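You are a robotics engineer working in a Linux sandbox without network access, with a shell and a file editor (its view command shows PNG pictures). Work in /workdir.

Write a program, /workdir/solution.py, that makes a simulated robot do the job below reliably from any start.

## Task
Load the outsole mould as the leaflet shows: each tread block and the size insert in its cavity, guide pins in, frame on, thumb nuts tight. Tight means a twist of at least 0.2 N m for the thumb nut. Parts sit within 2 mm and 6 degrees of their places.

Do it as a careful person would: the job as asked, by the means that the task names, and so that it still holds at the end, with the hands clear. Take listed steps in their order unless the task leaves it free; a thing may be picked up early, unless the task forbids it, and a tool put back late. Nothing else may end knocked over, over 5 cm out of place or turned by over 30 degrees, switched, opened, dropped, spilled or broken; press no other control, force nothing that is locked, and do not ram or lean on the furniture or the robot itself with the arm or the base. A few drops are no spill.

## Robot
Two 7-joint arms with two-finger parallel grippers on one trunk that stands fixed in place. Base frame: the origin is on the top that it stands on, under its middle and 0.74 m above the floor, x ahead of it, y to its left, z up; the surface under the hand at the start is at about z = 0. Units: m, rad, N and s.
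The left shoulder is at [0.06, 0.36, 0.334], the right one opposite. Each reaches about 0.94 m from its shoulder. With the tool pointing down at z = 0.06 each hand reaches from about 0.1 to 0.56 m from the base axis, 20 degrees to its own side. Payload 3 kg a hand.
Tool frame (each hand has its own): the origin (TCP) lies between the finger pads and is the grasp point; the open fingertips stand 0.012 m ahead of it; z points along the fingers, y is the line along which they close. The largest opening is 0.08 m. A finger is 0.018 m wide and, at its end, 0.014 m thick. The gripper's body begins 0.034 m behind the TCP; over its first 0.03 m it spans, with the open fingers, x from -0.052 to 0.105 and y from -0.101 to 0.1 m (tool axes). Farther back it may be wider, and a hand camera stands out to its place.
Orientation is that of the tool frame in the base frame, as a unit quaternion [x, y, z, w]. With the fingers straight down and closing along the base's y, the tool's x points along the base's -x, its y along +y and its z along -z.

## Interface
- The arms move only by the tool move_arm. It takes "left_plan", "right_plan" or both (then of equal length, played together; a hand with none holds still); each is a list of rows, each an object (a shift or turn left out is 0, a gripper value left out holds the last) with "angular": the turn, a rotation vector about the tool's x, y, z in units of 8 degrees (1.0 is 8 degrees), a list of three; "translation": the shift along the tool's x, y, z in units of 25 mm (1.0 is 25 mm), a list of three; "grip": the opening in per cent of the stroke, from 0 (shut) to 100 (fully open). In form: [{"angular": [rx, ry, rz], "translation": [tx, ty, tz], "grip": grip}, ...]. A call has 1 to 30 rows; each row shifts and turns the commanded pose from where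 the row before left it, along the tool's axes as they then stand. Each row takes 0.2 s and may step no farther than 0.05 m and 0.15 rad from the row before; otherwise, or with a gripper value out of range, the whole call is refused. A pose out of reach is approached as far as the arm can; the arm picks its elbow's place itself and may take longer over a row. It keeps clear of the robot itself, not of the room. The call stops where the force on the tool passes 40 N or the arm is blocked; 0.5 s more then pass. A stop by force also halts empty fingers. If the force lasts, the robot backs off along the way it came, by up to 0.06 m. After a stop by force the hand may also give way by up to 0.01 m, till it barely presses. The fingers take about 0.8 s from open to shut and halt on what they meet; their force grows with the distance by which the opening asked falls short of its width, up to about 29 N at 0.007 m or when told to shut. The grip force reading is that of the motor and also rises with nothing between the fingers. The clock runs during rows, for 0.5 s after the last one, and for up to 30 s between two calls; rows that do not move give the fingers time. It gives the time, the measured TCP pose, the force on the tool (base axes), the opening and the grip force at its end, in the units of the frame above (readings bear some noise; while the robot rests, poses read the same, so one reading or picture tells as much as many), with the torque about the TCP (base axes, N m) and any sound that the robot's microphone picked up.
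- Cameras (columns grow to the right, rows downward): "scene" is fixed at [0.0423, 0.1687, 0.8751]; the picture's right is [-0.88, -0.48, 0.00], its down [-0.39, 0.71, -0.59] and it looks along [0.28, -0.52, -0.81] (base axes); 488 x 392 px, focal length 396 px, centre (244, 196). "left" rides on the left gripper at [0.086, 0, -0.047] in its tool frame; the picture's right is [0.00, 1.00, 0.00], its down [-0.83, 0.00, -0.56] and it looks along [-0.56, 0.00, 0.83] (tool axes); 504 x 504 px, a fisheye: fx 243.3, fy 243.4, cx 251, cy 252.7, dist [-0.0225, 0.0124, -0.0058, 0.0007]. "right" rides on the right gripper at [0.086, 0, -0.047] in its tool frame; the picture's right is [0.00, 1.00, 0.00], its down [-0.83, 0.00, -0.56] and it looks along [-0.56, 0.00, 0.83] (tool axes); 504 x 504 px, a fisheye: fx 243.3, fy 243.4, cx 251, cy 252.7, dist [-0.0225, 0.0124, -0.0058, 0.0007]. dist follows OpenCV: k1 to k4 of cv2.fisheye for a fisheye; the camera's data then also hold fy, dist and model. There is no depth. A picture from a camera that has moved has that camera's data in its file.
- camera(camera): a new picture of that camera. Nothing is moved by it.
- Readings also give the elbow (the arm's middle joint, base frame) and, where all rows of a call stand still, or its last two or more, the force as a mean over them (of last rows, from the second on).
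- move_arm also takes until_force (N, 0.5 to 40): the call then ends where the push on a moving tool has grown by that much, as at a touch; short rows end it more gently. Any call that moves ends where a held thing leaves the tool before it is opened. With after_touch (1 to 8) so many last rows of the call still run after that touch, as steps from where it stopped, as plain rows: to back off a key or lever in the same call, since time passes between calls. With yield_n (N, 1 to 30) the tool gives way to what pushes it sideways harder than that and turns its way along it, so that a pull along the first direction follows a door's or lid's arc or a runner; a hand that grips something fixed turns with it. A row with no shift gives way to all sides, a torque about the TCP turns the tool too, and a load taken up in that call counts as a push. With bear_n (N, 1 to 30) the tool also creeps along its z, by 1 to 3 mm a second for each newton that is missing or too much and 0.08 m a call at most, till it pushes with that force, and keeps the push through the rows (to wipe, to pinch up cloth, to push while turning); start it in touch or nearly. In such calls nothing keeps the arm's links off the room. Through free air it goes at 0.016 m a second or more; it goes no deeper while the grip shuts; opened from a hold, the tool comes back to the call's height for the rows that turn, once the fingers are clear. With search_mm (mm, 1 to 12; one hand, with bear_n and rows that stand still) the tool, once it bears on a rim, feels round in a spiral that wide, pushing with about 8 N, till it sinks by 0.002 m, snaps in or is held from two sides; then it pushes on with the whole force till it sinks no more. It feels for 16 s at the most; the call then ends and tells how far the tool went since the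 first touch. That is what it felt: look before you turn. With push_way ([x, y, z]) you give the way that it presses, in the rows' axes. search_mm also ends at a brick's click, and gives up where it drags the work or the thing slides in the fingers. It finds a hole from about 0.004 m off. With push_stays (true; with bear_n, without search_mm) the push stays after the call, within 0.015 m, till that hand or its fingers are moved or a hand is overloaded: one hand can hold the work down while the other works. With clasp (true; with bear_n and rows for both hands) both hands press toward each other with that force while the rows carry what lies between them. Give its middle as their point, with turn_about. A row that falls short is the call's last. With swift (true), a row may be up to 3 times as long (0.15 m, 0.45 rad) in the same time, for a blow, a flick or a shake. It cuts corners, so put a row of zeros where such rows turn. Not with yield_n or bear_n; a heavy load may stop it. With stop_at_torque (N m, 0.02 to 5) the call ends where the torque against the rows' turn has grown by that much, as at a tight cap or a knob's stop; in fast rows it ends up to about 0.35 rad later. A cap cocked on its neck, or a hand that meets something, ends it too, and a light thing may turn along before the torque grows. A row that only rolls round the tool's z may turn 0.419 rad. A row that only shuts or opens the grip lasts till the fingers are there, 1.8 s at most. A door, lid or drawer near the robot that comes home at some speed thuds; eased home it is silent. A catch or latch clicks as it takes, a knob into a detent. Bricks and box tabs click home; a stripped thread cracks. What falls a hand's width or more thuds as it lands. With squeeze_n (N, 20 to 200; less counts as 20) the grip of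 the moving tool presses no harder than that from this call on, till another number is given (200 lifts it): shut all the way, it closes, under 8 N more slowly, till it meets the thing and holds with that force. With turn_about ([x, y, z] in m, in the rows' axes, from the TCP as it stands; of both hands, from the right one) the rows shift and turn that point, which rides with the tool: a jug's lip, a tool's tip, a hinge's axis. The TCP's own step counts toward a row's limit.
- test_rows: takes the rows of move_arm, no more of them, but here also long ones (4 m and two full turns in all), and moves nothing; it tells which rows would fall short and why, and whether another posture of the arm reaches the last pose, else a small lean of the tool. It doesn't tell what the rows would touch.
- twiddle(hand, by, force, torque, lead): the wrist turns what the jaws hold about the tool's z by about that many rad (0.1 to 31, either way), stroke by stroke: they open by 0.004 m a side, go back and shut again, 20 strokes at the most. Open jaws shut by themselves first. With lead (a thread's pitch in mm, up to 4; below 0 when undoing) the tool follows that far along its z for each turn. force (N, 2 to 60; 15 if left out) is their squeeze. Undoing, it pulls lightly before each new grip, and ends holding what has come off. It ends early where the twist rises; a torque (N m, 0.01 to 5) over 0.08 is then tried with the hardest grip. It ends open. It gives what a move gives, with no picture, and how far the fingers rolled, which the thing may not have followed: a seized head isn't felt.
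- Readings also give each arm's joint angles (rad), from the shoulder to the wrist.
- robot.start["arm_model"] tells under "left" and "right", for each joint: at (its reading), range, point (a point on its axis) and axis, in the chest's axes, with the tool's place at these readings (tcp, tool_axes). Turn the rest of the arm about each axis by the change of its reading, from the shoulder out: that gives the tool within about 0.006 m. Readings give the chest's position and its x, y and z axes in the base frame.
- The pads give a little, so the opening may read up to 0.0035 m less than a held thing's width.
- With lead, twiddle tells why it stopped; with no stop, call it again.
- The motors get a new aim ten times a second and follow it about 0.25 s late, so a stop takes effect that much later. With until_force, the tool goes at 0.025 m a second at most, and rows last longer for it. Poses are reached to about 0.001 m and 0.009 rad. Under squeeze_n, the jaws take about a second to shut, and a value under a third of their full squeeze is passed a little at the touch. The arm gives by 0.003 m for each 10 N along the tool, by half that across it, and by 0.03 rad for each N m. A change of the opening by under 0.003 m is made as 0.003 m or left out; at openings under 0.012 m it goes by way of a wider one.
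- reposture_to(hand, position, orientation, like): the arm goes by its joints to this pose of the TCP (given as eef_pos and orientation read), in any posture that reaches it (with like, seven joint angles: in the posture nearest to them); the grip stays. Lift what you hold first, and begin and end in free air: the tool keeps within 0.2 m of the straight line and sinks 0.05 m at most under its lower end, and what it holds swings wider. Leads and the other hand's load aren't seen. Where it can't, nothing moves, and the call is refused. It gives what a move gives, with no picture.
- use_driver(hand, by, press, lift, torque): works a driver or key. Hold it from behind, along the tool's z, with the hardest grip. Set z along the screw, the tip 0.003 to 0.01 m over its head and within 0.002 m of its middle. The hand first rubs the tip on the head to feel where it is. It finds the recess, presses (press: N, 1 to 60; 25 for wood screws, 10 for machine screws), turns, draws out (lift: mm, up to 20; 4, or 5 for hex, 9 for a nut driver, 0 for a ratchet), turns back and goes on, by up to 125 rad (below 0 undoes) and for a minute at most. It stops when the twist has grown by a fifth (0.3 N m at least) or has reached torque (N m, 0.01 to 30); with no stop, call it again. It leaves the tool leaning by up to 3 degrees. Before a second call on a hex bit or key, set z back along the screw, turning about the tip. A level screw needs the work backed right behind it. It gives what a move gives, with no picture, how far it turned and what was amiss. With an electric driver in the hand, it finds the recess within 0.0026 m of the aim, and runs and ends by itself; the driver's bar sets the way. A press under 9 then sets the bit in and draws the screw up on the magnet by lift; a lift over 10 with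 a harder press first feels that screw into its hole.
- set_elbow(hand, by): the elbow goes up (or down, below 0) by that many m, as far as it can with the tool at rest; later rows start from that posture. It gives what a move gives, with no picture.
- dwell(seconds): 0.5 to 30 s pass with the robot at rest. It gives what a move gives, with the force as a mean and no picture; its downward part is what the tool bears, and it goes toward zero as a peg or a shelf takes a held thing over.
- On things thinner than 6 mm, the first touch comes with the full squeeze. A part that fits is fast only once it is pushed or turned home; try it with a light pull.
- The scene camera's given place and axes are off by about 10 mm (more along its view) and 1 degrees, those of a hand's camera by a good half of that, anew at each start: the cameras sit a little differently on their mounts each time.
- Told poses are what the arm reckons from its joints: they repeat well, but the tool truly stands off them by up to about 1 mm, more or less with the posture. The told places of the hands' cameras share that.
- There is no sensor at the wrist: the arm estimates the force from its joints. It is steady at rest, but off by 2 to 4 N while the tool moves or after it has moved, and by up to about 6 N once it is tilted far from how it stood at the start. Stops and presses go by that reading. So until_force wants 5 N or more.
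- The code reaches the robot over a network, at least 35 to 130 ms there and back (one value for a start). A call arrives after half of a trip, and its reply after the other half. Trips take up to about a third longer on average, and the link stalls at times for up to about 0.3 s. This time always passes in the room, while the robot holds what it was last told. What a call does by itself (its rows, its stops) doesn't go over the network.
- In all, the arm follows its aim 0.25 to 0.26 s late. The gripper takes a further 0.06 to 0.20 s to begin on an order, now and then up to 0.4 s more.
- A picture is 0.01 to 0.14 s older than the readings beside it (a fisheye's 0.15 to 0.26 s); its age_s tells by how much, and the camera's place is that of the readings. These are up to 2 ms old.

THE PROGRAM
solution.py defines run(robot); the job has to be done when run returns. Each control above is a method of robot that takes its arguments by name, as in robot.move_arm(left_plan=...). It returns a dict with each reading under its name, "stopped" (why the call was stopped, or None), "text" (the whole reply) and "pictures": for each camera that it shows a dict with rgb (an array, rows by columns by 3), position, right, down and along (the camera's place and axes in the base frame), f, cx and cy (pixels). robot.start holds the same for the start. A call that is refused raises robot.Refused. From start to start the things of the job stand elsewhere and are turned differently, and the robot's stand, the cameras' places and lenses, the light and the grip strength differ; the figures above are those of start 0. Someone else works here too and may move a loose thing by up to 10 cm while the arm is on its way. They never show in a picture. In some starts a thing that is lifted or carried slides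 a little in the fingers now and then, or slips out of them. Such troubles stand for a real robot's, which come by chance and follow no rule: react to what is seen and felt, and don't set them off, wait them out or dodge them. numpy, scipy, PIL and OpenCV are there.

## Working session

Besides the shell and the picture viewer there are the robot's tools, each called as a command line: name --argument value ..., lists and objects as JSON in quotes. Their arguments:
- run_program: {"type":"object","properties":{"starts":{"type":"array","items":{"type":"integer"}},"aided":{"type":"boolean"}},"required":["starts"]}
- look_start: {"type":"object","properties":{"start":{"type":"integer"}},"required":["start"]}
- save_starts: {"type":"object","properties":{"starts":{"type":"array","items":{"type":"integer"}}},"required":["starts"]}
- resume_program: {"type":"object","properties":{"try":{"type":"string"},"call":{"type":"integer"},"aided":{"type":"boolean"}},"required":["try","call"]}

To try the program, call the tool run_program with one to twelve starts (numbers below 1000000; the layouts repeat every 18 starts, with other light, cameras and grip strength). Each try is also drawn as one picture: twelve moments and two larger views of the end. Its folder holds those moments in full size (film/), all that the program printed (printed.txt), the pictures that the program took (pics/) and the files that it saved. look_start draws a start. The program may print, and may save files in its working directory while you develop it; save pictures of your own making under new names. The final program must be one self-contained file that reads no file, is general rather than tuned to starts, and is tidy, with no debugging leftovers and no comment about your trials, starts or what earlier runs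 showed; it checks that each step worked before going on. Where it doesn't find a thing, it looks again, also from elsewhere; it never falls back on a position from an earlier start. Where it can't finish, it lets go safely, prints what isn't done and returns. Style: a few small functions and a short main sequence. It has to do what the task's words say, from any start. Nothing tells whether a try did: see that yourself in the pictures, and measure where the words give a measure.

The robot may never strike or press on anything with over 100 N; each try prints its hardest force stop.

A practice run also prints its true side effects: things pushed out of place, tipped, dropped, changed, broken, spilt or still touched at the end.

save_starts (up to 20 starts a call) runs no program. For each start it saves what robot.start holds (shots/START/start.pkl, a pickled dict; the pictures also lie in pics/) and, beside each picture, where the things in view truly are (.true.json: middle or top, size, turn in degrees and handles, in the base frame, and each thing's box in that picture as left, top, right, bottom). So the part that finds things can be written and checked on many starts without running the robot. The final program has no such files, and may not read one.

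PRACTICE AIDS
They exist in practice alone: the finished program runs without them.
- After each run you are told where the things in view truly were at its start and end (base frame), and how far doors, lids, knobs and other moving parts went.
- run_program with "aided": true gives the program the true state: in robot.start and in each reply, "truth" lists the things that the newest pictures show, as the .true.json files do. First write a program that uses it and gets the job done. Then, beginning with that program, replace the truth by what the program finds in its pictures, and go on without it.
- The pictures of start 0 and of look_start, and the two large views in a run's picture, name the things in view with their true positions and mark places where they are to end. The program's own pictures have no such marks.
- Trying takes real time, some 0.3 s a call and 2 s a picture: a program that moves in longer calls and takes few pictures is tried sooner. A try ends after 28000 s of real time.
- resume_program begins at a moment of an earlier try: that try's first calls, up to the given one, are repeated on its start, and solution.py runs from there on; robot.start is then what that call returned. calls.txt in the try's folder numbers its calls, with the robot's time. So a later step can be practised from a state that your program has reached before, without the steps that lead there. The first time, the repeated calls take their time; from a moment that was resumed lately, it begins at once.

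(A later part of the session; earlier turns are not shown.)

```bash
cd /workdir && cat src/h_moves.py src/i_frame.py src/z_main.py
```

```text
# ---------------------------------------------------------------- picking up and setting down

PITCH, THREAD, KNURL, TIGHT = 1.3 * MM, 8 * MM, 45, 0.24


def confirm(cell, part, at, view):
    """The exact pose of a part that a close view should show at a pose; notes it if it lies otherwise."""
    middle = apply(at, part.solid.centre)
    view = view.behind(cell.pieces(part), middle, 0.04)
    flat = slant(at) < 3 and not part.round
    if flat:
        share, T, seen = recognise(cell.kin(part.colour), middle + (10 * MM - part.solid.centre[2]) * Z, view)
    else:
        _, T, _ = trace(part, [at], [view], lattice(1, 5, 5, 0) * MM, 1)[0]
        share, T, seen = settle(part, T, [view], (3, 3, 0.5, 0.5, 0.5, 0 if part.round and upright(at) else 3))
    print(f'   confirm {seen.name} {share:.2f}', fmt(inv(at) @ T), truth_of(part, T))  #DBG
    part.lose()
    there = seen is part and share > 0.35 and np.all(np.less(apart(at, T), (0.0045, 6)))
    if there or flat and upright(T) and share > 0.7:
        assign(cell, seen, T)
    if not there:
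        raise Trouble("it is not where it was seen")
    return T


def grasp(part, arm, hold, at):
    """Lower the open fingers round a part at a pose and shut them on it."""
    T, final = at @ hold.tool, hold.outcome or hold
    part.lose()
    arm.move(shift(z=LIFT) @ T, rest=2, gap=hold.width + SPREAD)
    width = arm.grip(0) if arm.feel(T, step=0.004) < 2.5 * MM else 0
    print(f'   grip {width * 1000:.1f} of {final.width * 1000:.1f}', fmt(inv(T) @ arm.tool))  #DBG
    if not max(0.5 * final.width, 4 * MM) < width < final.width + 4 * MM:
        arm.grip(hold.width + SPREAD)
        arm.shun(T)
        raise Trouble("it is not between the fingers")
    held = inv(arm.tool) @ T @ inv(final.tool)
    held[1, 3] = inv(final.tool)[1, 3]
    arm.load = Load(part, final, held)


def take(cell, part, arm, hold, begin):
    """Go to a part, look at it once more and grip it."""
    cell.use(arm)
    arm.approach(begin.posture)
    if arm.gap < hold.width + SPREAD - 2 * MM:
        arm.grip(hold.width + SPREAD)
    at = confirm(cell, part, begin.at, arm.look())
    if cell.clearance(at @ hold.tool, hold.width + SPREAD, part) < -0.5 * MM:
        raise Trouble("the fingers have no room there")
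    grasp(part, arm, hold, at)


def set_aside(cell, arm, end):
    """Set the held part down on the table."""
    part, hold, held = arm.load
    arm.approach(end.posture)
    T = end.at @ inv(held)
    arm.move(shift(z=LIFT) @ T, shift(z=0.01) @ T)
    arm.feel(T, beyond=1 * MM)
    arm.grip(hold.width + SPREAD)
    part.pose = level(end.at)
    if slant(end.at) > TOPPLE:
        part.lose(apply(end.at, part.solid.centre))


def line_up(cell, arm, end):
    """Bring the held part above its place; gives that place as the arm reckons it, by a look at the mould or frame."""
    part, _, held = arm.load
    arm.approach(end.posture)
    view = arm.look()
    solid, T = (FRAME, cell.frame.pose) if cell.frame.done else (MOULD, cell.mould)
    view.screens += part.solid.placed(view.tool @ held) + [
        piece for other in cell.parts if other.done and other is not cell.frame for piece in other.solid.placed(other.pose)]
    seen, share = fit(solid, T, [view], (1.5, 1.5, 1, 0.2, 0.2, 0.5), (3, 2, 1.5))
    print(f'   mould {share:.2f}', fmt(inv(T) @ seen))  #DBG
    return seen @ inv(T) @ end.at if share > 0.4 else end.at


def probes(arm, goal):
    """The tool's poses that put its load at a goal: as it was gripped, then as if it had slid between the pads."""
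    T = goal @ inv(arm.load.pose)
    return [shift(*slide * MM * np.cross(T[:3, 1], Z)) @ T for slide in (0, 2.5, -2.5, 5, -5)]


def height_over(arm, T, point):
    """Press the shut fingertips, turned as at T, on a point; gives how far above it they meet something."""
    T = touching(T, point)
    above = max(arm.aim[2, 3] - T[2, 3], 0.009)
    arm.move(shift(z=T[2, 3] + above - arm.aim[2, 3]) @ arm.aim, shift(z=above) @ T, step=0.02, rest=1)
    arm.grip(0)
    return arm.feel(T, beyond=3 * MM, step=0.0015)


def seated(part, arm, goal, tool):
    """Feel whether the top of a part stands as high as it does in its place."""
    height = height_over(arm, tool, apply(goal, part.top * Z))
    print(f'   height {height * 1000:.1f} tilt {slant(tool @ DOWN):.0f}', arm.reading('force'), truth_of(part, goal))  #DBG
    return abs(height) < 2 * MM


def fell_home(cell, part):
    """Feel whether a part that was lost above its place has dropped into it."""
    goal = cell.mould @ part.place
    if part.pose is None and part.last is not None and np.linalg.norm((part.last - goal[:3, 3])[:2]) < 0.03:
        for _, arm, hold, end in finishes(cell, part)[:1]:
            cell.use(arm)
            arm.approach(end.posture)
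            if seated(part, arm, end.at, end.at @ hold.tool):
                part.pose, part.done = end.at, True


def insert(cell, arm, end):
    """Set the held part into its place in the mould; takes it up again if it does not sit."""
    part, hold, _ = arm.load
    goal, depth = line_up(cell, arm, end), PLATE_TOP - part.place[2, 3]
    tries = probes(arm, goal)
    arm.move(shift(z=LIFT) @ tries[0])
    for T in tries:
        arm.move(shift(z=depth + 7 * MM) @ T, step=0.02)
        height = arm.feel(T, beyond=2 * MM)
        print(f'   down {height * 1000:.1f}', fmt(inv(goal) @ arm.tool @ arm.load.pose), arm.reading('force'), truth_of(part, goal))  #DBG
        if height < 0.4 * depth:
            break
        arm.move(shift(z=depth + 7 * MM) @ T)
    else:
        raise Trouble("it does not go in")
    arm.grip(hold.width + SPREAD)
    part.lose(apply(goal, part.solid.centre))
    if not seated(part, arm, goal, T):
        arm.move(shift(z=0.01) @ arm.aim)
        grasp(part, arm, hold, shift(z=max(height, 0)) @ T @ inv(hold.tool))
        raise Trouble("it does not sit in its place")
    part.pose, part.done = end.at, True


def stroke(arm, goal, tool, start, stop, height, by=15, **stops):
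    """Turn the tool round a stud from one angle to another (degrees, clockwise)."""
    angles = np.linspace(start, stop, int(np.ceil(abs(stop - start) / by)) + 1)
    return arm.move(*(shift(z=height) @ goal @ turn(Z, -angle) @ tool for angle in angles[1:]), **stops)


def start_thread(arm, goal, sweep):
    """Set the held nut on its stud and turn it till it resists a light pull."""
    tries = probes(arm, goal)
    arm.move(shift(z=LIFT) @ tries[0])
    for T in tries:
        arm.move(shift(z=THREAD + 6 * MM) @ T, step=0.02)
        arm.feel(shift(z=THREAD) @ T, beyond=1.5 * MM)
        print('   down', fmt(inv(goal) @ arm.tool @ arm.load.pose), arm.reading('force'), truth_of(arm.load.part, goal))  #DBG
        stroke(arm, goal, inv(goal) @ T, 0, sweep, THREAD - 1.5 * MM)
        low = arm.tool[2, 3]
        arm.move(shift(z=5.5 * MM) @ arm.aim, step=0.002)
        print('   pull', round((arm.tool[2, 3] - low) * 1000, 1), arm.reading('force'), truth_of(arm.load.part, goal))  #DBG
        if arm.tool[2, 3] - low < 2.5 * MM:
            arm.move(shift(z=-4.5 * MM) @ arm.aim)
            return
        stroke(arm, goal, inv(goal) @ T, sweep, 0, THREAD + 6 * MM)
    raise Trouble("it does not take the thread")


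def stays_behind(arm, goal, tool, angles, height):
    """Turn the shut fingers through some angles; tells whether the nut stands still, so that they ride over its knurls."""
    gaps = []
    for start, stop in itertools.pairwise(angles):
        stroke(arm, goal, tool, start, stop, height)
        gaps.append(arm.gap)
    print('   stroke', np.multiply(gaps, 1000), arm.reading('force'), arm.reading('ft_torque'))  #DBG
    return np.ptp(gaps) > 0.7 * MM


def run_down(arm, goal, hold, sweep):
    """Turn a nut stroke by stroke till it stays behind twice running; tells whether the wrist then meets the torque."""
    angle, firm = sweep, 0
    for turned in range(sweep, 10 * 360, sweep):
        height = max(THREAD - 1.5 * MM - PITCH * turned / 360, 0)
        arm.grip(hold.width + SPREAD)
        stroke(arm, goal, hold.tool, angle, 0, height)
        arm.grip(0)
        angle = sweep if firm < 2 else KNURL
        if firm < 2:
            angles = [0, sweep] if height > 0 else [0, sweep - 2 * KNURL / 3, sweep - KNURL / 3, sweep]
            firm = (firm + 1) * stays_behind(arm, goal, hold.tool, angles, height)
        elif stroke(arm, goal, hold.tool, 0, angle, height, by=4, stop_at_torque=TIGHT):
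            print('   tight after', turned)  #DBG
            return True
    return False


def screw_on(cell, arm, end):
    """Start the held nut on its stud, turn it tight and feel that it has come down on the frame."""
    part, hold, _ = arm.load
    goal = line_up(cell, arm, end)
    start_thread(arm, goal, end.sweep)
    part.pose, part.stuck = end.at, True
    tight = run_down(arm, goal, hold, end.sweep)
    arm.grip(hold.width + SPREAD)
    if not (tight and seated(part, arm, goal, goal @ turn(Z, -KNURL / 2) @ hold.tool)):
        raise Trouble("it does not come tight on the frame")
    part.done = True


# ---------------------------------------------------------------- the frame, carried with both hands

END_RAILS = np.array([(-141.7, 0.1, 1.5), (141.5, 4.5, 1.5)]) * MM
RAIL_WIDTH, CARRY_HEIGHT, FRAME_DROPS = 27 * MM, 0.062, (3.5 * MM, 13.5 * MM)


def move_both(cell, targets, step=0.02, rest=0, **stops):
    """Move both tools straight to their targets, in step with each other."""
    count = max(len(rows_between(arm.aim, T, step)) for arm, T in zip(cell.arms, targets))
    plans = {f"{arm.name}_plan": rows_between(arm.aim, T, step, count) + [{}] * rest for arm, T in zip(cell.arms, targets)}
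    for arm, T in zip(cell.arms, targets):
        arm.aim = T
    return cell.call("move_arm", **plans, **stops)


def grip_both(cell, gap):
    for arm in cell.arms:
        arm.load = None
    cell.call("move_arm", **{f"{arm.name}_plan": [{"grip": 100 * gap / STROKE}] for arm in cell.arms})


def carry(cell, T, **options):
    """Move the held frame to a pose."""
    return move_both(cell, [T @ inv(arm.load.pose) for arm in cell.arms], **options)


def frame_way(start, goal):
    """The frame's poses from where it is lifted to above its place."""
    first, last = level(start, max(CARRY_HEIGHT, start[2, 3] + 0.02)), level(goal, CARRY_HEIGHT)
    six = as_six(inv(first) @ last)
    return [first @ nudge(six * share) for share in np.linspace(0, 1, 2 + int(abs(six[5]) / 0.2))]


def frame_plan(cell):
    """For each arm, the tool's pose on its end of the frame and its posture above that end."""
    start, goal = cell.frame.pose, cell.mould @ cell.frame.place
    way = [shift(z=0.07) @ start, start, *frame_way(start, goal), shift(z=0.01) @ goal]
    tools = [[(shift(*rail + 9 * MM * np.sin(np.radians(tilt)) * Z) @ hand_pose((0, 0, 0), yaw, tilt) @ shift(z=-0.012), tilt / 40)
              for yaw in (90, 270) for tilt in (0, 15, 28)] for rail in END_RAILS]
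    best = (np.inf,)
    for (tool, poor), (other, other_poor) in itertools.product(*tools):
        if poor + other_poor < best[0] and min(cell.clearance(start @ T, RAIL_WIDTH + SPREAD, cell.frame) for T in (tool, other)) > 0:
            cost, path = cell.arms[0].postures_for([T @ tool for T in way])
            if path is not None:
                other_cost, other_path = cell.arms[1].postures_for([T @ other for T in way], path)
                if other_path is not None:
                    best = cheapest(best, (cost + other_cost + poor + other_poor, (tool, other), (path[0], other_path[0])))
    print('   frame plan', best[0], [(round(heading(T)), round(slant(T @ DOWN))) for T in best[1]] if len(best) > 1 else None)  #DBG
    if len(best) == 1:
        raise Trouble("it is out of reach")
    return best[1:]


def take_frame(cell):
    """Grip the frame by both its ends; gives the pose from which it is taken."""
    frame, start = cell.frame, cell.frame.pose
    tools, postures = frame_plan(cell)
    cell.use(cell.arms[0])
    for arm, q in zip(cell.arms, postures):
        arm.approach(q)
    grip_both(cell, RAIL_WIDTH + SPREAD)
    fits = [fit(FRAME, start, [arm.look()], (3, 3, 0.5, 0.3, 0.3, 1)) for arm in cell.arms]
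    for T, share in fits:  #DBG
        print(f'   frame {share:.2f}', fmt(inv(start) @ T))  #DBG
    frame.lose()
    if any(share < 0.5 or apart(T, start)[0] > 0.006 for T, share in fits):
        raise Trouble("it is not where it was seen")
    grips = [T @ tool for (T, _), tool in zip(fits, tools)]
    move_both(cell, [shift(z=LIFT) @ T for T in grips])
    if all(arm.feel(T, step=0.004) < 2.5 * MM for arm, T in zip(cell.arms, grips)):
        grip_both(cell, 0)
    print('   gaps', [arm.gap for arm in cell.arms], [arm.reading('force') for arm in cell.arms])  #DBG
    if any(abs(arm.gap - RAIL_WIDTH) > 4 * MM for arm in cell.arms):
        grip_both(cell, RAIL_WIDTH + SPREAD)
        raise Trouble("it is not between the fingers")
    for arm, tool in zip(cell.arms, tools):
        arm.load = Load(frame, Hold(tool, RAIL_WIDTH, 0), inv(tool))
    return start


def load_frame(cell):
    """Carry the frame over the guide pins and let it down on them; puts it back if it does not go on."""
    frame, goal = cell.frame, cell.mould @ cell.frame.place
    start = take_frame(cell)
    way = frame_way(start, goal)
    for T in way + [shift(z=0.034) @ goal]:
        carry(cell, T)
    carry(cell, shift(z=FRAME_DROPS[1]) @ goal, step=0.0015, until_force=TOUCH)
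    heights = [(arm.tool @ arm.load.pose)[2, 3] - goal[2, 3] for arm in cell.arms]
    print('   down', np.multiply(heights, 1000), [fmt(inv(goal) @ arm.tool @ arm.load.pose) for arm in cell.arms], [arm.reading('force') for arm in cell.arms])  #DBG
    if max(heights) > FRAME_DROPS[1] + 6 * MM:
        for T in way[::-1] + [shift(z=8 * MM) @ start]:
            carry(cell, T)
        carry(cell, start, step=0.002, until_force=TOUCH)
        grip_both(cell, RAIL_WIDTH + SPREAD)
        frame.pose = start
        raise Trouble("it does not go over the pins")
    carry(cell, goal @ shift(*END_RAILS[1] * X + FRAME_DROPS[1] * Z) @ turn(Y, -2) @ shift(*-END_RAILS[1] * X),
          step=0.0015, until_force=TOUCH)
    tools = [goal @ arm.load.hold.tool for arm in cell.arms]
    for arm in cell.arms:
        arm.grip(RAIL_WIDTH + 6 * MM)
    frame.lose(goal[:3, 3])
    for _ in range(3):
        heights = [height_over(arm, T, apply(goal, rail * (X + Y) + frame.top * Z)) for arm, T, rail in zip(cell.arms, tools, END_RAILS)]
        print('   heights', np.multiply(heights, 1000), truth_of(frame, goal))  #DBG
        if max(np.abs(heights)) < 2 * MM:
            frame.pose, frame.done = goal, True
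            return
    raise Trouble("it does not lie flat on the mould")


# ---------------------------------------------------------------- the job

def move_on(cell, part, ways, cramped):
    """Move a part to its place if one of the ways can take it there, else to a free spot; tells whether it could."""
    direct = ways and upright(part.pose) and not cramped and direct_plan(cell, part, part.pose, ways, ways[0][0] + 2.5)
    plan = direct or relay_plan(cell, part, ways, cramped)
    if plan:
        arm, hold, begin, end = plan
        print('  ', 'direct' if direct else 'relay', part.name, arm.name, 'tilt', round(slant(begin.at @ hold.tool @ DOWN)), round(slant(end.at @ hold.tool @ DOWN)), 'slant', round(slant(begin.at)), round(slant(end.at)), 'width', round(hold.width * 1000), f'{hold.cost:.1f} {begin.cost:.1f} {end.cost:.1f}', end.sweep or '')  #DBG
        take(cell, part, arm, hold, begin)
        (set_aside if not direct else screw_on if part in cell.nuts else insert)(cell, arm, end)
    return bool(plan)


def neighbours(cell, part, point):
    """The other loose parts close to a point, nearest first."""
    loose = [(np.linalg.norm(other.middle - point), other) for other in cell.fillings + cell.nuts
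             if other is not part and other.pose is not None and not other.done]
    return [other for distance, other in sorted(loose, key=lambda near: near[0]) if distance < 0.1]


def advance(cell, part):
    """Make one move toward loading a part; loose parts that lie on the mould or in the way go first."""
    strays = [other for other in cell.parts if other not in (part, cell.frame) and not other.done and cell.on_mould(other)]
    part = strays[0] if strays else part
    if not strays and part in cell.fillings + cell.pins:
        fell_home(cell, part)
    find(cell, part)
    if part is cell.frame:
        return load_frame(cell)
    if part.done or strays and not cell.on_mould(part):
        return
    ways = () if strays else finishes(cell, part)
    crowded = part.middle if ways or strays else apply(cell.mould, part.place[:3, 3])
    movers = [(part, ways)] * bool(ways or strays) + [(other, ()) for other in neighbours(cell, part, crowded)]
    if not any(move_on(cell, *mover, cramped) for mover in movers for cramped in (False, True)):
        part.lose()
        raise Trouble("it is out of reach")


def let_go(cell, arm):
    """Put down what a hand holds: on a free spot if it can get there, else on whatever is below it."""
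    if arm.load and arm.load.part is not cell.frame:
        for end in itertools.islice(landings(cell, arm.load.part, arm, arm.load.hold, 3), 0, 30, 10):
            with contextlib.suppress(Trouble):
                if arm.load:
                    set_aside(cell, arm, end)
    if arm.load:
        part, _, held = arm.load
        with contextlib.suppress(Trouble):
            arm.feel(shift(z=-part.solid.lowest(arm.aim @ held)) @ arm.aim, step=0.005)
        part.lose(apply(arm.tool @ held, part.solid.centre))
    if arm.load or arm.gap > 3 * MM and arm.reading("grasp_force") > 8:
        arm.grip(arm.gap + SPREAD)


def load(cell, part):
    """Bring a part to its place, with fresh tries where something goes wrong."""
    for _ in range(30):
        mark(cell, part.name)  #DBG
        try:
            advance(cell, part)
        except Trouble as trouble:
            print(f"{part.name}: {trouble}")
            for arm in cell.arms:
                let_go(cell, arm)
        if part.done or part.stuck:
            break
    if not part.done:
        raise Trouble(f"the {part.name} could not be loaded")


def stand_clear(cell):
    for arm in (cell.active, cell.active.other):
        with contextlib.suppress(Trouble):
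            let_go(cell, arm)
            arm.travel(arm.rest)
            arm.grip(STROKE)


def carry_on(cell):  #DBG
    try:  #DBG
        for part in cell.parts:  #DBG
            if not part.done: load(cell, part)  #DBG
    except Trouble as trouble:  #DBG
        print(f"Stopped: {trouble}.")  #DBG
    stand_clear(cell)  #DBG
    print("Not done:", ", ".join(part.name for part in cell.parts if not part.done) or "nothing")  #DBG
def run(robot):
    cell = Cell(robot)
    try:
        find_mould(cell)
        for arm in cell.arms[::-1]:
            calibrate(cell, arm)
        survey(cell)
        for part in cell.parts:
            load(cell, part)
    except Trouble as trouble:
        print(f"Stopped: {trouble}.")
    mark(cell, 'end')  #DBG
    stand_clear(cell)
    print("Not done:", ", ".join(part.name for part in cell.parts if not part.done) or "nothing")
```

```bash
cd /workdir && cat src/a_geometry.py src/b_parts.py
```

```text
"""Load the outsole mould: size insert and tread blocks, guide pins, frame, thumb nuts."""
import contextlib
import copy
import functools
import itertools
from typing import NamedTuple

import cv2
import numpy as np
from scipy.ndimage import binary_fill_holes, maximum_filter
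from scipy.optimize import least_squares
from scipy.sparse.csgraph import dijkstra
from scipy.spatial.transform import Rotation

MM = 0.001
X, Y, Z = np.eye(3)


class Trouble(Exception):
    """A step did not work out."""


# ---------------------------------------------------------------- geometry

def dot(a, b):
    return np.einsum("...i,...i", a, b)


def unit(v):
    return v / np.sqrt(dot(v, v) + 1e-24)[..., None]


def spin(axis, angle):
    """The rotation matrices about a unit axis for angles in rad."""
    K = np.array([[0, -axis[2], axis[1]], [axis[2], 0, -axis[0]], [-axis[1], axis[0], 0]])
    return np.eye(3) + np.multiply.outer(np.sin(angle), K) + np.multiply.outer(1 - np.cos(angle), K @ K)


def pose(R=np.eye(3), p=(0, 0, 0)):
    T = np.zeros(np.shape(R)[:-2] + (4, 4))
    T[..., :3, :3], T[..., :3, 3], T[..., 3, 3] = R, p, 1
    return T


def shift(x=0.0, y=0.0, z=0.0):
    return pose(p=(x, y, z))


def turn(axis, degrees):
    return pose(spin(axis, np.radians(degrees)))


def nudge(six):
    """The pose for a shift and a rotation vector."""
    return pose(Rotation.from_rotvec(six[3:]).as_matrix(), six[:3])


def as_six(T):
    return np.append(T[:3, 3], Rotation.from_matrix(T[:3, :3]).as_rotvec())


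def inv(T):
    return np.linalg.inv(T)


def apply(T, points):
    return points @ T[:3, :3].T + T[:3, 3]


def rotated(R, v):
    return (R @ v[..., None])[..., 0]


def apart(A, B):
    """Distance (m) and angle (degrees) between two poses."""
    six = as_six(inv(A) @ B)
    return np.linalg.norm(six[:3]), np.degrees(np.linalg.norm(six[3:]))


def heading(T):
    return np.degrees(np.arctan2(T[1, 0], T[0, 0]))


def slant(T):
    return np.degrees(np.arccos(np.clip(T[2, 2], -1, 1)))


def upright(T):
    return slant(T) < 16


def circle(radius, centre=(0, 0), corners=24):
    a = np.linspace(0, 2 * np.pi, corners, endpoint=False)
    return np.column_stack([np.cos(a), np.sin(a)]) * radius + centre


def oblong(length, width, centre=(0, 0), bevel=0.0):
    x, y = length / 2, width / 2
    half = [(x, bevel - y), (x, y - bevel), (x - bevel, y), (bevel - x, y)] if bevel else [(x, -y), (x, y)]
    return np.vstack([half, np.negative(half)]) + centre


def side_normals(outline):
    side = unit(np.roll(outline, -1, 0) - outline)
    return np.column_stack([side[:, 1], -side[:, 0]])


def inset(outline, by):
    after = side_normals(outline)
    before = np.roll(after, 1, 0)
    return outline - by * (before + after) / (1 + dot(before, after))[:, None]


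def crosses(pieces, starts, ends):
    """Which of the segments pass through one of the convex pieces (outward normals and their offsets)."""
    hit = np.zeros(len(starts), bool)
    for normals, offsets in pieces:
        rate = (ends - starts) @ normals.T + 1e-12
        at = (offsets - starts @ normals.T) / rate
        hit |= np.where(rate < 0, at, 0).max(1).clip(0) < np.where(rate > 0, at, 1).min(1).clip(None, 1)
    return hit


def piece_gaps(pieces, balls):
    """For each convex piece, how far the balls (x, y, z, radius) keep from it at least."""
    return np.array([((balls[:, :3] @ normals.T - offsets).max(1) - balls[:, 3]).min() for normals, offsets in pieces])


def raised(outline, z):
    return np.pad(outline, ((0, 0), (0, 1)), constant_values=z)


def layers(outline, low, high, foot=(0, 0), crown=(0, 0)):
    """The rings of an upright convex piece, with chamfers (width, height) at its foot and crown."""
    profile = [(foot[0], low), (0, low + foot[1]), (0, high - crown[1]), (crown[0], high)]
    return np.array([raised(inset(outline, by), z) for by, z in dict.fromkeys(profile)])


class Solid:
    """Convex pieces (stacks of rings) and rims (outline, height, facing), in mm, with points along their edges."""

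    def __init__(self, stacks, rims=(), spacing=1.5):
        self.pieces, self.boxes, edges = [], [], []
        for rings in stacks:
            onward = np.roll(rings, -1, 1)
            sides = unit(np.cross((onward - rings)[:-1], np.diff(rings, axis=0)))
            faces = np.concatenate([[0 * rings[0] - Z], sides, [0 * rings[0] + Z]])
            edges += zip(*(a.reshape(-1, 3) for a in (rings, onward, faces[:-1], faces[1:])))
            edges += zip(*(a.reshape(-1, 3) for a in (rings[:-1], rings[1:], sides, np.roll(sides, 1, 1))))
            low, high = rings.min((0, 1)) * MM, rings.max((0, 1)) * MM
            self.pieces.append((np.vstack([*sides, Z, -Z]), np.append(dot(sides, rings[:-1]) * MM, [high[2], -low[2]])))
            self.boxes.append((shift(*(low + high) / 2), (high - low) / 2))
        for outline, z, facing in rims:
            ring = raised(outline, z)
            edges += [(a, b, facing * Z, facing * Z) for a, b in zip(ring, np.roll(ring, -1, 0))]
        samples = []
        for a, b, face, other in edges:
            count = max(1, int(np.linalg.norm(b - a) / spacing) - 1)
            samples += [((a + (b - a) * (i + 1) / (count + 1)) * MM, unit(b - a), face, other) for i in range(count)]
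        self.points, self.ways, self.face, self.other = np.array(samples).transpose(1, 0, 2)
        self.bend = dot(self.face, self.other)
        self.corners = np.vstack([rings.reshape(-1, 3) for rings in stacks]) * MM
        self.centre = (self.corners.min(0) + self.corners.max(0)) / 2

    def placed(self, T):
        """The convex pieces at a pose."""
        return [(normals @ T[:3, :3].T, offsets + normals @ T[:3, :3].T @ T[:3, 3]) for normals, offsets in self.pieces]

    def lowest(self, T):
        return apply(T, self.corners)[:, 2].min()

    def edges(self, eye):
        """Points on the edges that show from an eye point, and how plainly (outline 1, crease less)."""
        sight = unit(eye - self.points)
        front, back = dot(self.face, sight) > 0, dot(self.other, sight) > 0
        rim, crease = front & (self.bend > 0.9999), front & back & (self.bend < 0.75)
        keep = np.flatnonzero((front != back) | crease | rim)
        points, sight = self.points[keep], sight[keep]
        hidden = crosses(self.pieces, points + sight * 0.4 * MM + 1e-5 * (self.face + self.other)[keep], points + sight)
        backed = crosses(self.pieces, points - sight * 0.4 * MM + 1e-5 * (self.face + self.other)[keep], points - sight)
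        weight = np.where(rim[keep] | ~(backed | crease[keep]), 1.0, 0.2)
        return points[~hidden], self.ways[keep][~hidden], weight[~hidden]


# ---------------------------------------------------------------- the parts and the workplace
# The mould's frame lies on the table under its middle: x runs from heel to toe, y away from the robot.

CAVITIES = {  # in the leaflet's order: step, colour, outline (mm)
    "size insert": (2, "brass", [(-41.4, -20.4), (-18.6, -20.4), (-18.7, 8.2), (-24.9, 14.3), (-41.4, 14.4)]),
    "far heel block": (2, "orange", [(-93.3, -2.4), (-87.8, 33.3), (-107.5, 31.5), (-122.7, 19.1), (-128.0, 1.3)]),
    "far breast block": (2, "black", [(-90.2, -2.1), (-55.2, 4.3), (-48.0, 28.7), (-84.8, 33.3)]),
    "near heel block": (2, "black", [(-122.7, -20.1), (-107.5, -32.5), (-86.0, -34.3), (-93.3, -5.4), (-128.0, -1.7)]),
    "near breast block": (2, "grey", [(-82.8, -34.5), (-49.8, -33.5), (-55.3, 1.2), (-90.2, -5.2)]),
    "far waist block": (3, "orange", [(-4.8, -3.1), (32.2, 7.0), (24.9, 40.0), (-10.3, 28.9)]),
    "far ball block": (3, "black", [(35.3, 7.1), (61.8, -2.0), (70.2, 46.5), (45.3, 46.5), (27.7, 40.9)]),
    "near waist block": (3, "black", [(-12.1, -37.8), (25.7, -45.2), (32.2, 3.9), (-4.7, -6.2)]),
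    "near ball block": (3, "grey", [(28.7, -45.7), (45.0, -47.5), (67.4, -42.8), (61.7, -5.1), (35.3, 4.0)]),
    "far front block": (4, "grey", [(64.9, -2.1), (99.6, 4.2), (96.6, 39.8), (73.2, 46.1)]),
    "near front block": (4, "black", [(70.3, -41.9), (102.4, -30.0), (99.8, 1.2), (64.7, -5.3)]),
    "toe block": (4, "orange", [(105.3, -28.1), (120.8, -16.0), (128.4, 4.2), (122.7, 23.0), (99.8, 38.0)]),
}
PLATE_TOP = 20 * MM
PIN_HOLES, STUDS = [(-130, 51), (135, -50)], [(-5, 56), (-45, -56)]
PLATE = oblong(310, 140, bevel=4)
OPENING = np.array([
    (-131, 0.1), (-124.8, -21.5), (-108.2, -35), (-85.2, -36.4), (-47.5, -35.9), (-13.3, -40.1), (46.1, -49.7),
    (68.8, -45.1), (104.3, -32), (122.8, -17.7), (130.9, 4.5), (124.8, 24.7), (98.8, 41.7), (72.3, 48.9), (45.2, 49.1),
    (-12, 31), (-46.4, 31), (-86.2, 36), (-108.5, 33.9), (-124.8, 20.7)])
MOULD = Solid([layers(PLATE, 0, 20)], [(np.array(c[2]), 20, 1) for c in CAVITIES.values()]
              + [(circle(5.4, hole, 16), 20, 1) for hole in PIN_HOLES], spacing=3)
FRAME = Solid([layers(oblong(310, 140, bevel=6), 0, 8)], [(OPENING, 8, 1)]
              + [(circle(radius, hole, 16), 8, 1) for radius, holes in ((5.65, PIN_HOLES), (5.05, STUDS)) for hole in holes],
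              spacing=3)

FRAME_BULK = Solid([layers(np.array([b, a, (a[0], side), (b[0], side)]), 0, 8)
                    for a, b in zip(OPENING, np.roll(OPENING, -1, 0)) for side in [70 * np.sign(a[0] - b[0])]]
                   + [layers(oblong(25, 140, (x, 0)), 0, 8) for x in (-142.5, 142.5)], spacing=1000)
PIN_STANDS = [(-292, 223, 4), (292, 223, 4)]
FITTINGS = Solid([layers(circle(4.5, stud, 8), 20, 37) for stud in STUDS]
                 + [layers(oblong(112, 36, (x, 223)), 0, 22) for x in (-256, 256)]
                 + [layers(oblong(13, 140, (x, 166)), 0, 12) for x in (-90, 90)],
                 [(circle(5.5, stand[:2], 12), 22, 1) for stand in PIN_STANDS], spacing=3)
LEAFLET = Solid([np.array([raised(oblong(420, 193), 0), raised(oblong(420, 4, (0, 50)), 265)])], spacing=5)
NEIGHBOURS = Solid([layers(np.array([(b, c), (b, d), (a, d), (a, c)]), -100, height) for a, b, c, d, height in (
    (408, 460, -12, 102, 163), (418, 450, -23, 113, 163), (398, 462, -182, -84, 26), (408, 452, -166, -103, 78), (470, 800, -150, 250, 140),
    (560, 1100, 240, 470, 270), (-440, -390, -72, 100, 42), (-434, -396, 60, 100, 74), (-470, -378, 135, 220, 50),
    (-800, -460, -100, 250, 110), (-1100, -520, 240, 470, 270), (-2000, 2000, 455, 1000, 2000))], spacing=1000)

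DOWN = turn(Y, 180)
MAST = [(turn(Z, yaw), (0.047, 0.0195, 0.08)) for yaw in (0, 45, 90, 135)] + [
    (shift(-0.04, 0, 0.09), (0.105, 0.026, 0.012)), (shift(-0.008, 0, 0.1) @ turn(Y, -13) @ shift(z=0.45), (0.024, 0.02, 0.45))]
TABLE, CLUTTER = (shift(z=-0.5), (2, 2, 0.5)), (shift(z=-0.45), (2, 2, 0.5))
STROKE, SPREAD, LIFT, TOUCH = 0.08, 0.01, 0.025, 11
BODY_MARGIN, FINGER_MARGIN, MAST_MARGIN = 0.036, 0.008, 0.006
FINGERTIPS = raised(oblong(0.018, 0.028), 0.012)
GAMMA, DARK, FAINT, CHROMA, GLINT = 1.6, 0.02, 0.1, 2.0, 0.12


class Part:
    """A loose thing: its shape, its place in the mould and where it was last seen.

    To be put in its place it is gripped with the fingertips above the height `floor` (in mm, like the place)."""

    def __init__(self, name, colour, solid, place, floor, bulk=None, round=False):
        self.name, self.colour, self.solid, self.bulk, self.round = name, colour, solid, bulk or solid, round
        self.place, self.floor = shift(*np.multiply(place, MM)), floor * MM
        self.core = max(solid.boxes, key=lambda box: box[1].prod())[0][:3, 3]
        self.top = solid.corners[:, 2].max()
        self.turnovers, self.sides = [np.eye(4)], [np.eye(4)]
        self.pose, self.last, self.done, self.stuck = None, None, False, False

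    @property
    def middle(self):
        return self.last if self.pose is None else apply(self.pose, self.solid.centre)

    def lose(self, near=None):
        """Forget the part's pose but for a hint of where to look."""
        self.last = self.middle if near is None else near
        self.pose, self.done = None, False


def cavity_part(name, colour, outline):
    middle = np.mean(outline, 0)
    body, lug = inset(outline - middle, 0.4), oblong(16, 10, bevel=2)
    if colour == "brass":
        insert = Part(name, colour, Solid([layers(body, 0, 16, (1, 2))]), (*middle, 14), 8)
        insert.sides.append(shift(z=insert.top) @ DOWN)
        return insert
    return Part(name, colour, Solid([layers(body, 0, 10, (2, 3.6)), layers(lug, 10, 20)]), (*middle, 14), 11.5)


def guide_pin(name, hole):
    solid = Solid([layers(circle(5, corners=16), 0, 45, (1.5, 3.5), (1.5, 3.5))])
    pin = Part(name, "steel", solid, (*hole, 3.5), 24, round=True)
    pin.core = 35 * MM * Z
    pin.turnovers.append(shift(z=pin.top) @ DOWN)
    return pin


def thumb_nut(name, stud):
    bore = circle(4.3, corners=12)
    solid = Solid([layers(circle(8), 0, 7), layers(circle(13.1), 7, 18)], [(bore, 18, 1), (bore, 0, -1)])
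    return Part(name, "brass", solid, (*stud, 28), 7, round=True)


LOOKOUTS = [(-0.3, 0.26), (-0.26, -0.06), (0, -0.12), (0, 0.13), (0.25, -0.06), (0.3, 0.26)]
```

```bash
cd /workdir && cat src/c_vision.py
```

```text
# ---------------------------------------------------------------- pictures

NORMALS = circle(1, corners=16)[:8]


def vivid(colours):
    """Colours with their hue made to count for more than their brightness."""
    return CHROMA * colours - (CHROMA - 1) * colours.mean(-1, keepdims=True)


class View:
    """One picture, the camera's pose and what stands between the camera and the scene."""

    def __init__(self, picture, mount=np.eye(4)):
        axes = np.column_stack([picture["right"], picture["down"], picture["along"]])
        self.told = pose(Rotation.from_matrix(axes).as_matrix(), picture["position"])
        self.pose = self.told @ mount
        self.screens = []
        self.rgb = picture["rgb"].astype(np.float32)
        self.light = (self.rgb / 255) ** GAMMA
        self.focal = np.array([picture["f"], picture.get("fy", picture["f"])])
        self.middle = np.array([picture["cx"], picture["cy"]])
        self.dist = picture.get("dist")

    def ridges(self):
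        """For each of the NORMALS and each pixel, how plainly an edge runs across that normal there."""
        tone = vivid(cv2.GaussianBlur(np.log(self.rgb + 12), (0, 0), 1.0))
        right, down = np.gradient(tone, axis=(1, 0))
        across = np.array([np.sqrt(dot(slope, slope)) for slope in (x * right + y * down for x, y in NORMALS.tolist())])
        return np.sqrt((across - np.roll(across, 4, 0)).clip(0))

    @property
    def eye(self):
        return self.pose[:3, 3]

    def project(self, points):
        c = (points - self.eye) @ self.pose[:3, :3]
        r = np.hypot(c[..., 0], c[..., 1]) + 1e-12
        a = np.arctan2(r, c[..., 2])
        bent = np.tan(a.clip(0, 1.5)) if self.dist is None else a * np.polyval([*self.dist[::-1], 1], a.clip(0, 1.5) ** 2)
        return self.middle + self.focal * c[..., :2] * (bent / r)[..., None]

    def sample(self, image, pixels):
        pixels = pixels.astype(np.float32)
        return cv2.remap(image, pixels[..., 0], pixels[..., 1], cv2.INTER_CUBIC)

    def shows(self, points):
        """Which points lie in the picture with nothing known in front of them."""
        pixels = self.project(points)
        seen = ((pixels > 6) & (pixels < np.array(self.rgb.shape[1::-1]) - 7)).all(-1)
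        if self.dist is not None:
            seen &= np.linalg.norm(pixels - self.middle, axis=-1) < 1.04 * self.focal[0]
        seen[seen] = ~crosses(self.screens, points[seen], self.eye)
        return seen

    def behind(self, pieces, point, radius):
        """The same view, knowing of those of the pieces that may hide something round a point."""
        view = copy.copy(self)
        sight = np.column_stack([np.linspace(point, self.eye, 20), np.linspace(radius, 0.01, 20)])
        view.screens = self.screens + list(itertools.compress(pieces, piece_gaps(pieces, sight) < 0))
        return view

    def edges(self, solid, T):
        """The solid's visible edge points, their pixels, the edges' normals in the picture and their weights."""
        points, ways, weight = solid.edges(apply(inv(T), self.eye))
        seen = self.shows(apply(T, points))
        points, ways, weight = points[seen], ways[seen], weight[seen]
        pixels = self.project(apply(T, points))
        along = unit(self.project(apply(T, points + ways * 0.1 * MM)) - pixels)
        return points, pixels, along[:, ::-1] * [1, -1], weight

    def without(self, things, earlier=None):
        """The same view less the ridges of known things (solids and poses) and of an earlier view from the same pose."""
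        view, known = copy.copy(self), np.zeros(self.ridges.shape, np.uint8)
        for solid, T in things:
            _, pixels, normals, _ = self.edges(solid, T)
            known[(abs(normals @ NORMALS.T).argmax(1), *pixels.round().astype(int).T[::-1])] = 1
        view.ridges = self.ridges * (maximum_filter(known, (5, 7, 7), mode="wrap") == 0)
        if earlier:
            view.ridges *= maximum_filter(earlier.ridges, (3, 5, 5), mode="wrap") < 0.75 * self.ridges
        return view

    def blurred(self, size):
        """The same view with its ridges spread over that many pixels and nothing known to hide them."""
        view = copy.copy(self)
        view.screens = []
        view.ridges = np.array([cv2.GaussianBlur(cv2.dilate(r, np.ones((size, size))), (0, 0), size / 4) for r in self.ridges])
        return view

    def tinted(self, colour):
        """The same view with only the ridges in and round its `tint`, the pixels of a colour."""
        view = copy.copy(self)
        view.tint = cv2.medianBlur(hues(self.rgb)[colour].astype(np.uint8), 3)
        view.ridges = self.ridges * cv2.dilate(view.tint, np.ones((7, 7)))
        return view

    def find_edges(self, pixels, normals, reach):
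        """How far along each normal the plainest edge lies (px), and its contrast."""
        steps = np.arange(-reach - 1, reach + 1.01, 0.25)
        line = self.sample(self.light, pixels[:, None] + steps[:, None] * normals[:, None])
        change = np.linalg.norm(vivid(line[:, 4:] - line[:, :-4]), axis=-1)
        contrast = (change / (np.linalg.norm(line[:, 4:] + line[:, :-4], axis=-1) / 2 + DARK))[:, 1:-1]
        before, at, after, steps = change[:, :-2], change[:, 1:-1], change[:, 2:], steps[3:-3]
        peak = (at >= before) & (at > after)
        best = np.arange(len(at)), (peak * np.sqrt(contrast) * np.exp(-0.5 * (steps / reach) ** 2)).argmax(1)
        fine = 0.125 * (before - after)[best] / np.minimum((before - 2 * at + after)[best], -1e-9)
        return steps[best[1]] + fine.clip(-0.2, 0.2), (contrast * peak)[best]

    def meet(self, solid, T, lag, reach):
        """The solid's edge points, the picture's edges next to them, their normals, weights and sureness."""
        points, pixels, normals, weight = self.edges(solid, T)
        offset, contrast = self.find_edges(pixels + lag, normals, reach) if len(points) else np.zeros((2, 0))
        return points, pixels + lag + offset[:, None] * normals, normals, weight, (contrast / FAINT - 0.5).clip(0, 1)


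def fit(solid, T, views, slack, reaches=(4, 2.5, 1.5), about=np.eye(4)):
    """Move a solid till its edges meet those in the views; slack (mm, degrees) is its freedom in the frame `about`.

    Several views may disagree by a pixel or so. Gives the pose and the share of the edges that were met."""
    slack = np.append(np.multiply(slack, np.repeat([MM, np.pi / 180], 3)), [0.4 * (len(views) > 1)] * 2 * len(views))
    free, x, share = np.flatnonzero(slack), np.zeros(len(slack)), 0.0

    def moved(x):
        return T @ about @ nudge(x[:6]) @ inv(about)

    def misses(x):
        now = moved(x)
        return np.concatenate([dot(view.project(apply(now, points)) + lag - found, normals)
                               for view, lag, (points, found, normals, *_) in zip(views, x[6:].reshape(-1, 2), met)])

    for reach in reaches:
        met = [view.meet(solid, moved(x), lag, reach) for view, lag in zip(views, x[6:].reshape(-1, 2))]
        weights, sure = (np.concatenate([m[i] for m in met]) for i in (3, 4))
        if len(weights) < 12:
            return T, 0.0
        J = np.column_stack([(misses(x + 1e-6 * e) - misses(x)) / 1e-6 for e in np.eye(len(x))[free]])
        for _ in range(3):
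            miss = misses(x)
            w = weights * sure / (1 + (miss / (0.25 * reach)) ** 2) ** 2
            H = J.T @ (J * w[:, None]) + np.diag(slack[free] ** -2.0)
            x[free] -= np.linalg.solve(H, J.T @ (w * miss) + x[free] / slack[free] ** 2)
        share = np.average(sure * np.exp(-0.5 * (misses(x) / 0.6) ** 2), weights=weights)
    return moved(x), share


def rectify(view, image, point, half, size):
    """An image of the view laid on a level square round a point (rows along y), which of it shows, and its points."""
    steps = np.arange(-half, half + 1e-9, size)
    grid = point + np.stack([*np.meshgrid(steps, steps), np.zeros((len(steps),) * 2)], -1)
    return view.sample(image, view.project(grid)), view.shows(grid), grid


def hues(rgb):
    """For each of the parts' colours, which pixels may have it; steel shows by its glints."""
    red, green, blue = np.moveaxis(np.log(rgb.clip(0) + 12), -1, 0)
    warm, yellow = red - green, green - blue
    plain = (abs(warm) < 0.2) & (abs(yellow) < 0.25)
    glints = plain & (cv2.morphologyEx(cv2.GaussianBlur(green, (0, 0), 1), cv2.MORPH_TOPHAT, np.ones((9, 9))) > GLINT)
    return {"brass": (yellow > 0.42) & (abs(warm - 0.17) < 0.22), "orange": (yellow > 0.35) & (warm > 0.45),
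            "black": plain, "grey": plain, "steel": maximum_filter(glints, 9)}


def patches(view, point, half):
    """The colours and middles of the part-sized patches round a point, on the level of that point."""
    size = 1.5 * MM
    flat, seen, grid = rectify(view, view.rgb, point, half + 0.04, size)
    flat = cv2.medianBlur(flat.clip(0), 5)
    darker = cv2.morphologyEx(np.log(flat[..., 0] + 12), cv2.MORPH_BLACKHAT, np.ones((35, 35)))
    masks = hues(flat)
    masks.update(black=masks["black"] & (darker > 0.85), grey=masks["grey"] & (darker > 0.22) & (darker < 0.9))
    del masks["steel"]
    found = []
    for colour, mask in masks.items():
        mask = cv2.morphologyEx((mask & seen).astype(np.uint8), cv2.MORPH_CLOSE, np.ones((3, 3)))
        if colour == "brass":
            mask = binary_fill_holes(mask).astype(np.uint8)
        depth = cv2.GaussianBlur(cv2.distanceTransform(mask, cv2.DIST_L2, 5), (0, 0), 1.5) * size
        peaks = (depth == cv2.dilate(depth, np.ones((15, 15)))) & (depth < 24 * MM)
        peaks &= depth > (5.5 if colour == "brass" else 8) * MM
        points, weights = grid[depth > 3 * MM], depth[depth > 3 * MM]
        for peak in grid[peaks]:
            for _ in range(3):
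                near = np.linalg.norm(points - peak, axis=-1) < 0.024
                peak = np.average(points[near], 0, weights[near])
            if abs(peak - point).max() < half:
                found.append((colour, peak))
    return found


def oddities(view, half):
    """The points on the table below a view round which it shows many ridges: plainness, point."""
    flat, seen, grid = rectify(view, (view.ridges.max(0) - 0.22).clip(0, 0.1), np.append(view.eye[:2], 12 * MM), half, 2 * MM)
    scores = cv2.GaussianBlur(flat * seen, (0, 0), 6)
    peaks = seen & (scores == maximum_filter(scores, 17)) & (scores > 0.004)
    return list(zip(scores[peaks], grid[peaks]))


def trace(part, poses, views, shifts, keep, stride=1):
    """Those of the poses at which a part's edges lie best on the views' ridges, each after its best shift: score, pose, part."""
    middle, guesses = apply(poses[0], part.solid.centre), []
    lags = [np.unique((view.project(middle + shifts) - view.project(middle)).round().astype(int) @ [1, view.rgb.shape[1]],
                      return_inverse=True) for view in views]
    for T in poses:
        scores, total = 0, 12.0 / stride
        for view, (lag, which) in zip(views, lags):
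            _, pixels, normals, weight = (values[::stride] for values in view.edges(part.solid, T))
            places = np.ravel_multi_index((abs(normals @ NORMALS.T).argmax(1), *pixels.round().astype(int).T[::-1]), view.ridges.shape)
            scores += (weight.astype(np.float32) @ view.ridges.take(places[:, None] + lag, mode="clip"))[which]
            total += weight.sum()
        guesses.append((scores.max() / total, shift(*shifts[scores.argmax()]) @ T, part))
    return best(guesses, keep)


def settle(part, T, views, slack=(3, 3, 0.7, 0.5, 0.5, 6), **options):
    """Fit a part with its freedom given in level axes through its middle: share of the edges met, pose, part."""
    return *fit(part.solid, T, views, slack, about=inv(T) @ shift(*apply(T, part.solid.centre)), **options)[::-1], part


def best(guesses, count):
    return sorted(guesses, key=lambda guess: -guess[0])[:count]


def lattice(step, *reaches):
    """The points of a grid within the ellipsoid of those reaches."""
    points = np.array(list(itertools.product(*(np.arange(-reach, reach + 1e-9, step) for reach in reaches))))
    return points[np.linalg.norm(points / np.maximum(reaches, 1e-9), axis=1) < 1.45]


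def recognise(parts, point, view):
    """The part standing flat that best explains the patch at a point: share of the edges met, pose, part."""
    guesses = [guess for part in parts for guess in trace(
        part, [shift(*point - 10 * MM * Z) @ turn(Z, yaw) @ side for side in part.sides for yaw in range(0, 360, 360 if part.round else 12)],
        [view], lattice(2, 6, 6, 0) * MM, 8)]
    return max((settle(part, T, [view]) for _, T, part in best(guesses, 8)), key=lambda f: f[0] + 0.05 * upright(f[1]))


def attitudes(part, point):
    """Poses in which a part may have come to lie near a point; a pin stands or lies level on something."""
    centred = shift(*-part.solid.centre)
    if part.colour == "steel":
        return [shift(*point[:2], z * MM) for z in (0, 4, 20)] + [
            shift(*point[:2], z * MM) @ turn(Z, yaw) @ turn(Y, 90) @ centred for z in (5, 25, 29) for yaw in range(0, 180, 10)]
    return [shift(*point) @ turn(Z, way) @ turn(Y, lean) @ turn(Z, yaw) @ centred for lean in range(0, 181, 18)
            for way in np.linspace(0, 360, int(20 * np.sin(np.radians(lean))) + 1, endpoint=False)
            for yaw in range(0, 360, 360 if part.round else 20)]


def freedom(part):
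    """In which of the six ways a part's pose may differ from its attitudes."""
    return np.array([1, 1, 0, 0, 0, 1] if part.colour == "steel" else [1] * 6)


def puzzle_out(part, point, views):
    """The poses that best fit a part lying anyhow near a point, from coarse to fine: share, pose, part."""
    free = freedom(part)
    guesses = trace(part, attitudes(part, point), [view.blurred(5) for view in views], lattice(3.5, *free[:3] * (28, 28, 14)) * MM, 40, 3)
    poses = [shift(*middle) @ nudge([0, 0, 0, *wobble]) @ shift(*-middle) @ T for _, T, _ in guesses
             for middle in [apply(T, part.solid.centre)] for wobble in np.radians(lattice(8, *free[3:] * 8))]
    guesses = trace(part, poses, [view.blurred(3) for view in views], lattice(1.5, *free[:3] * 4.5) * MM, 12, 2)
    return [settle(part, T, views, free * (3, 3, 3, 10, 10, 10), reaches=(5, 4, 2.5, 1.5)) for _, T, _ in guesses]
```

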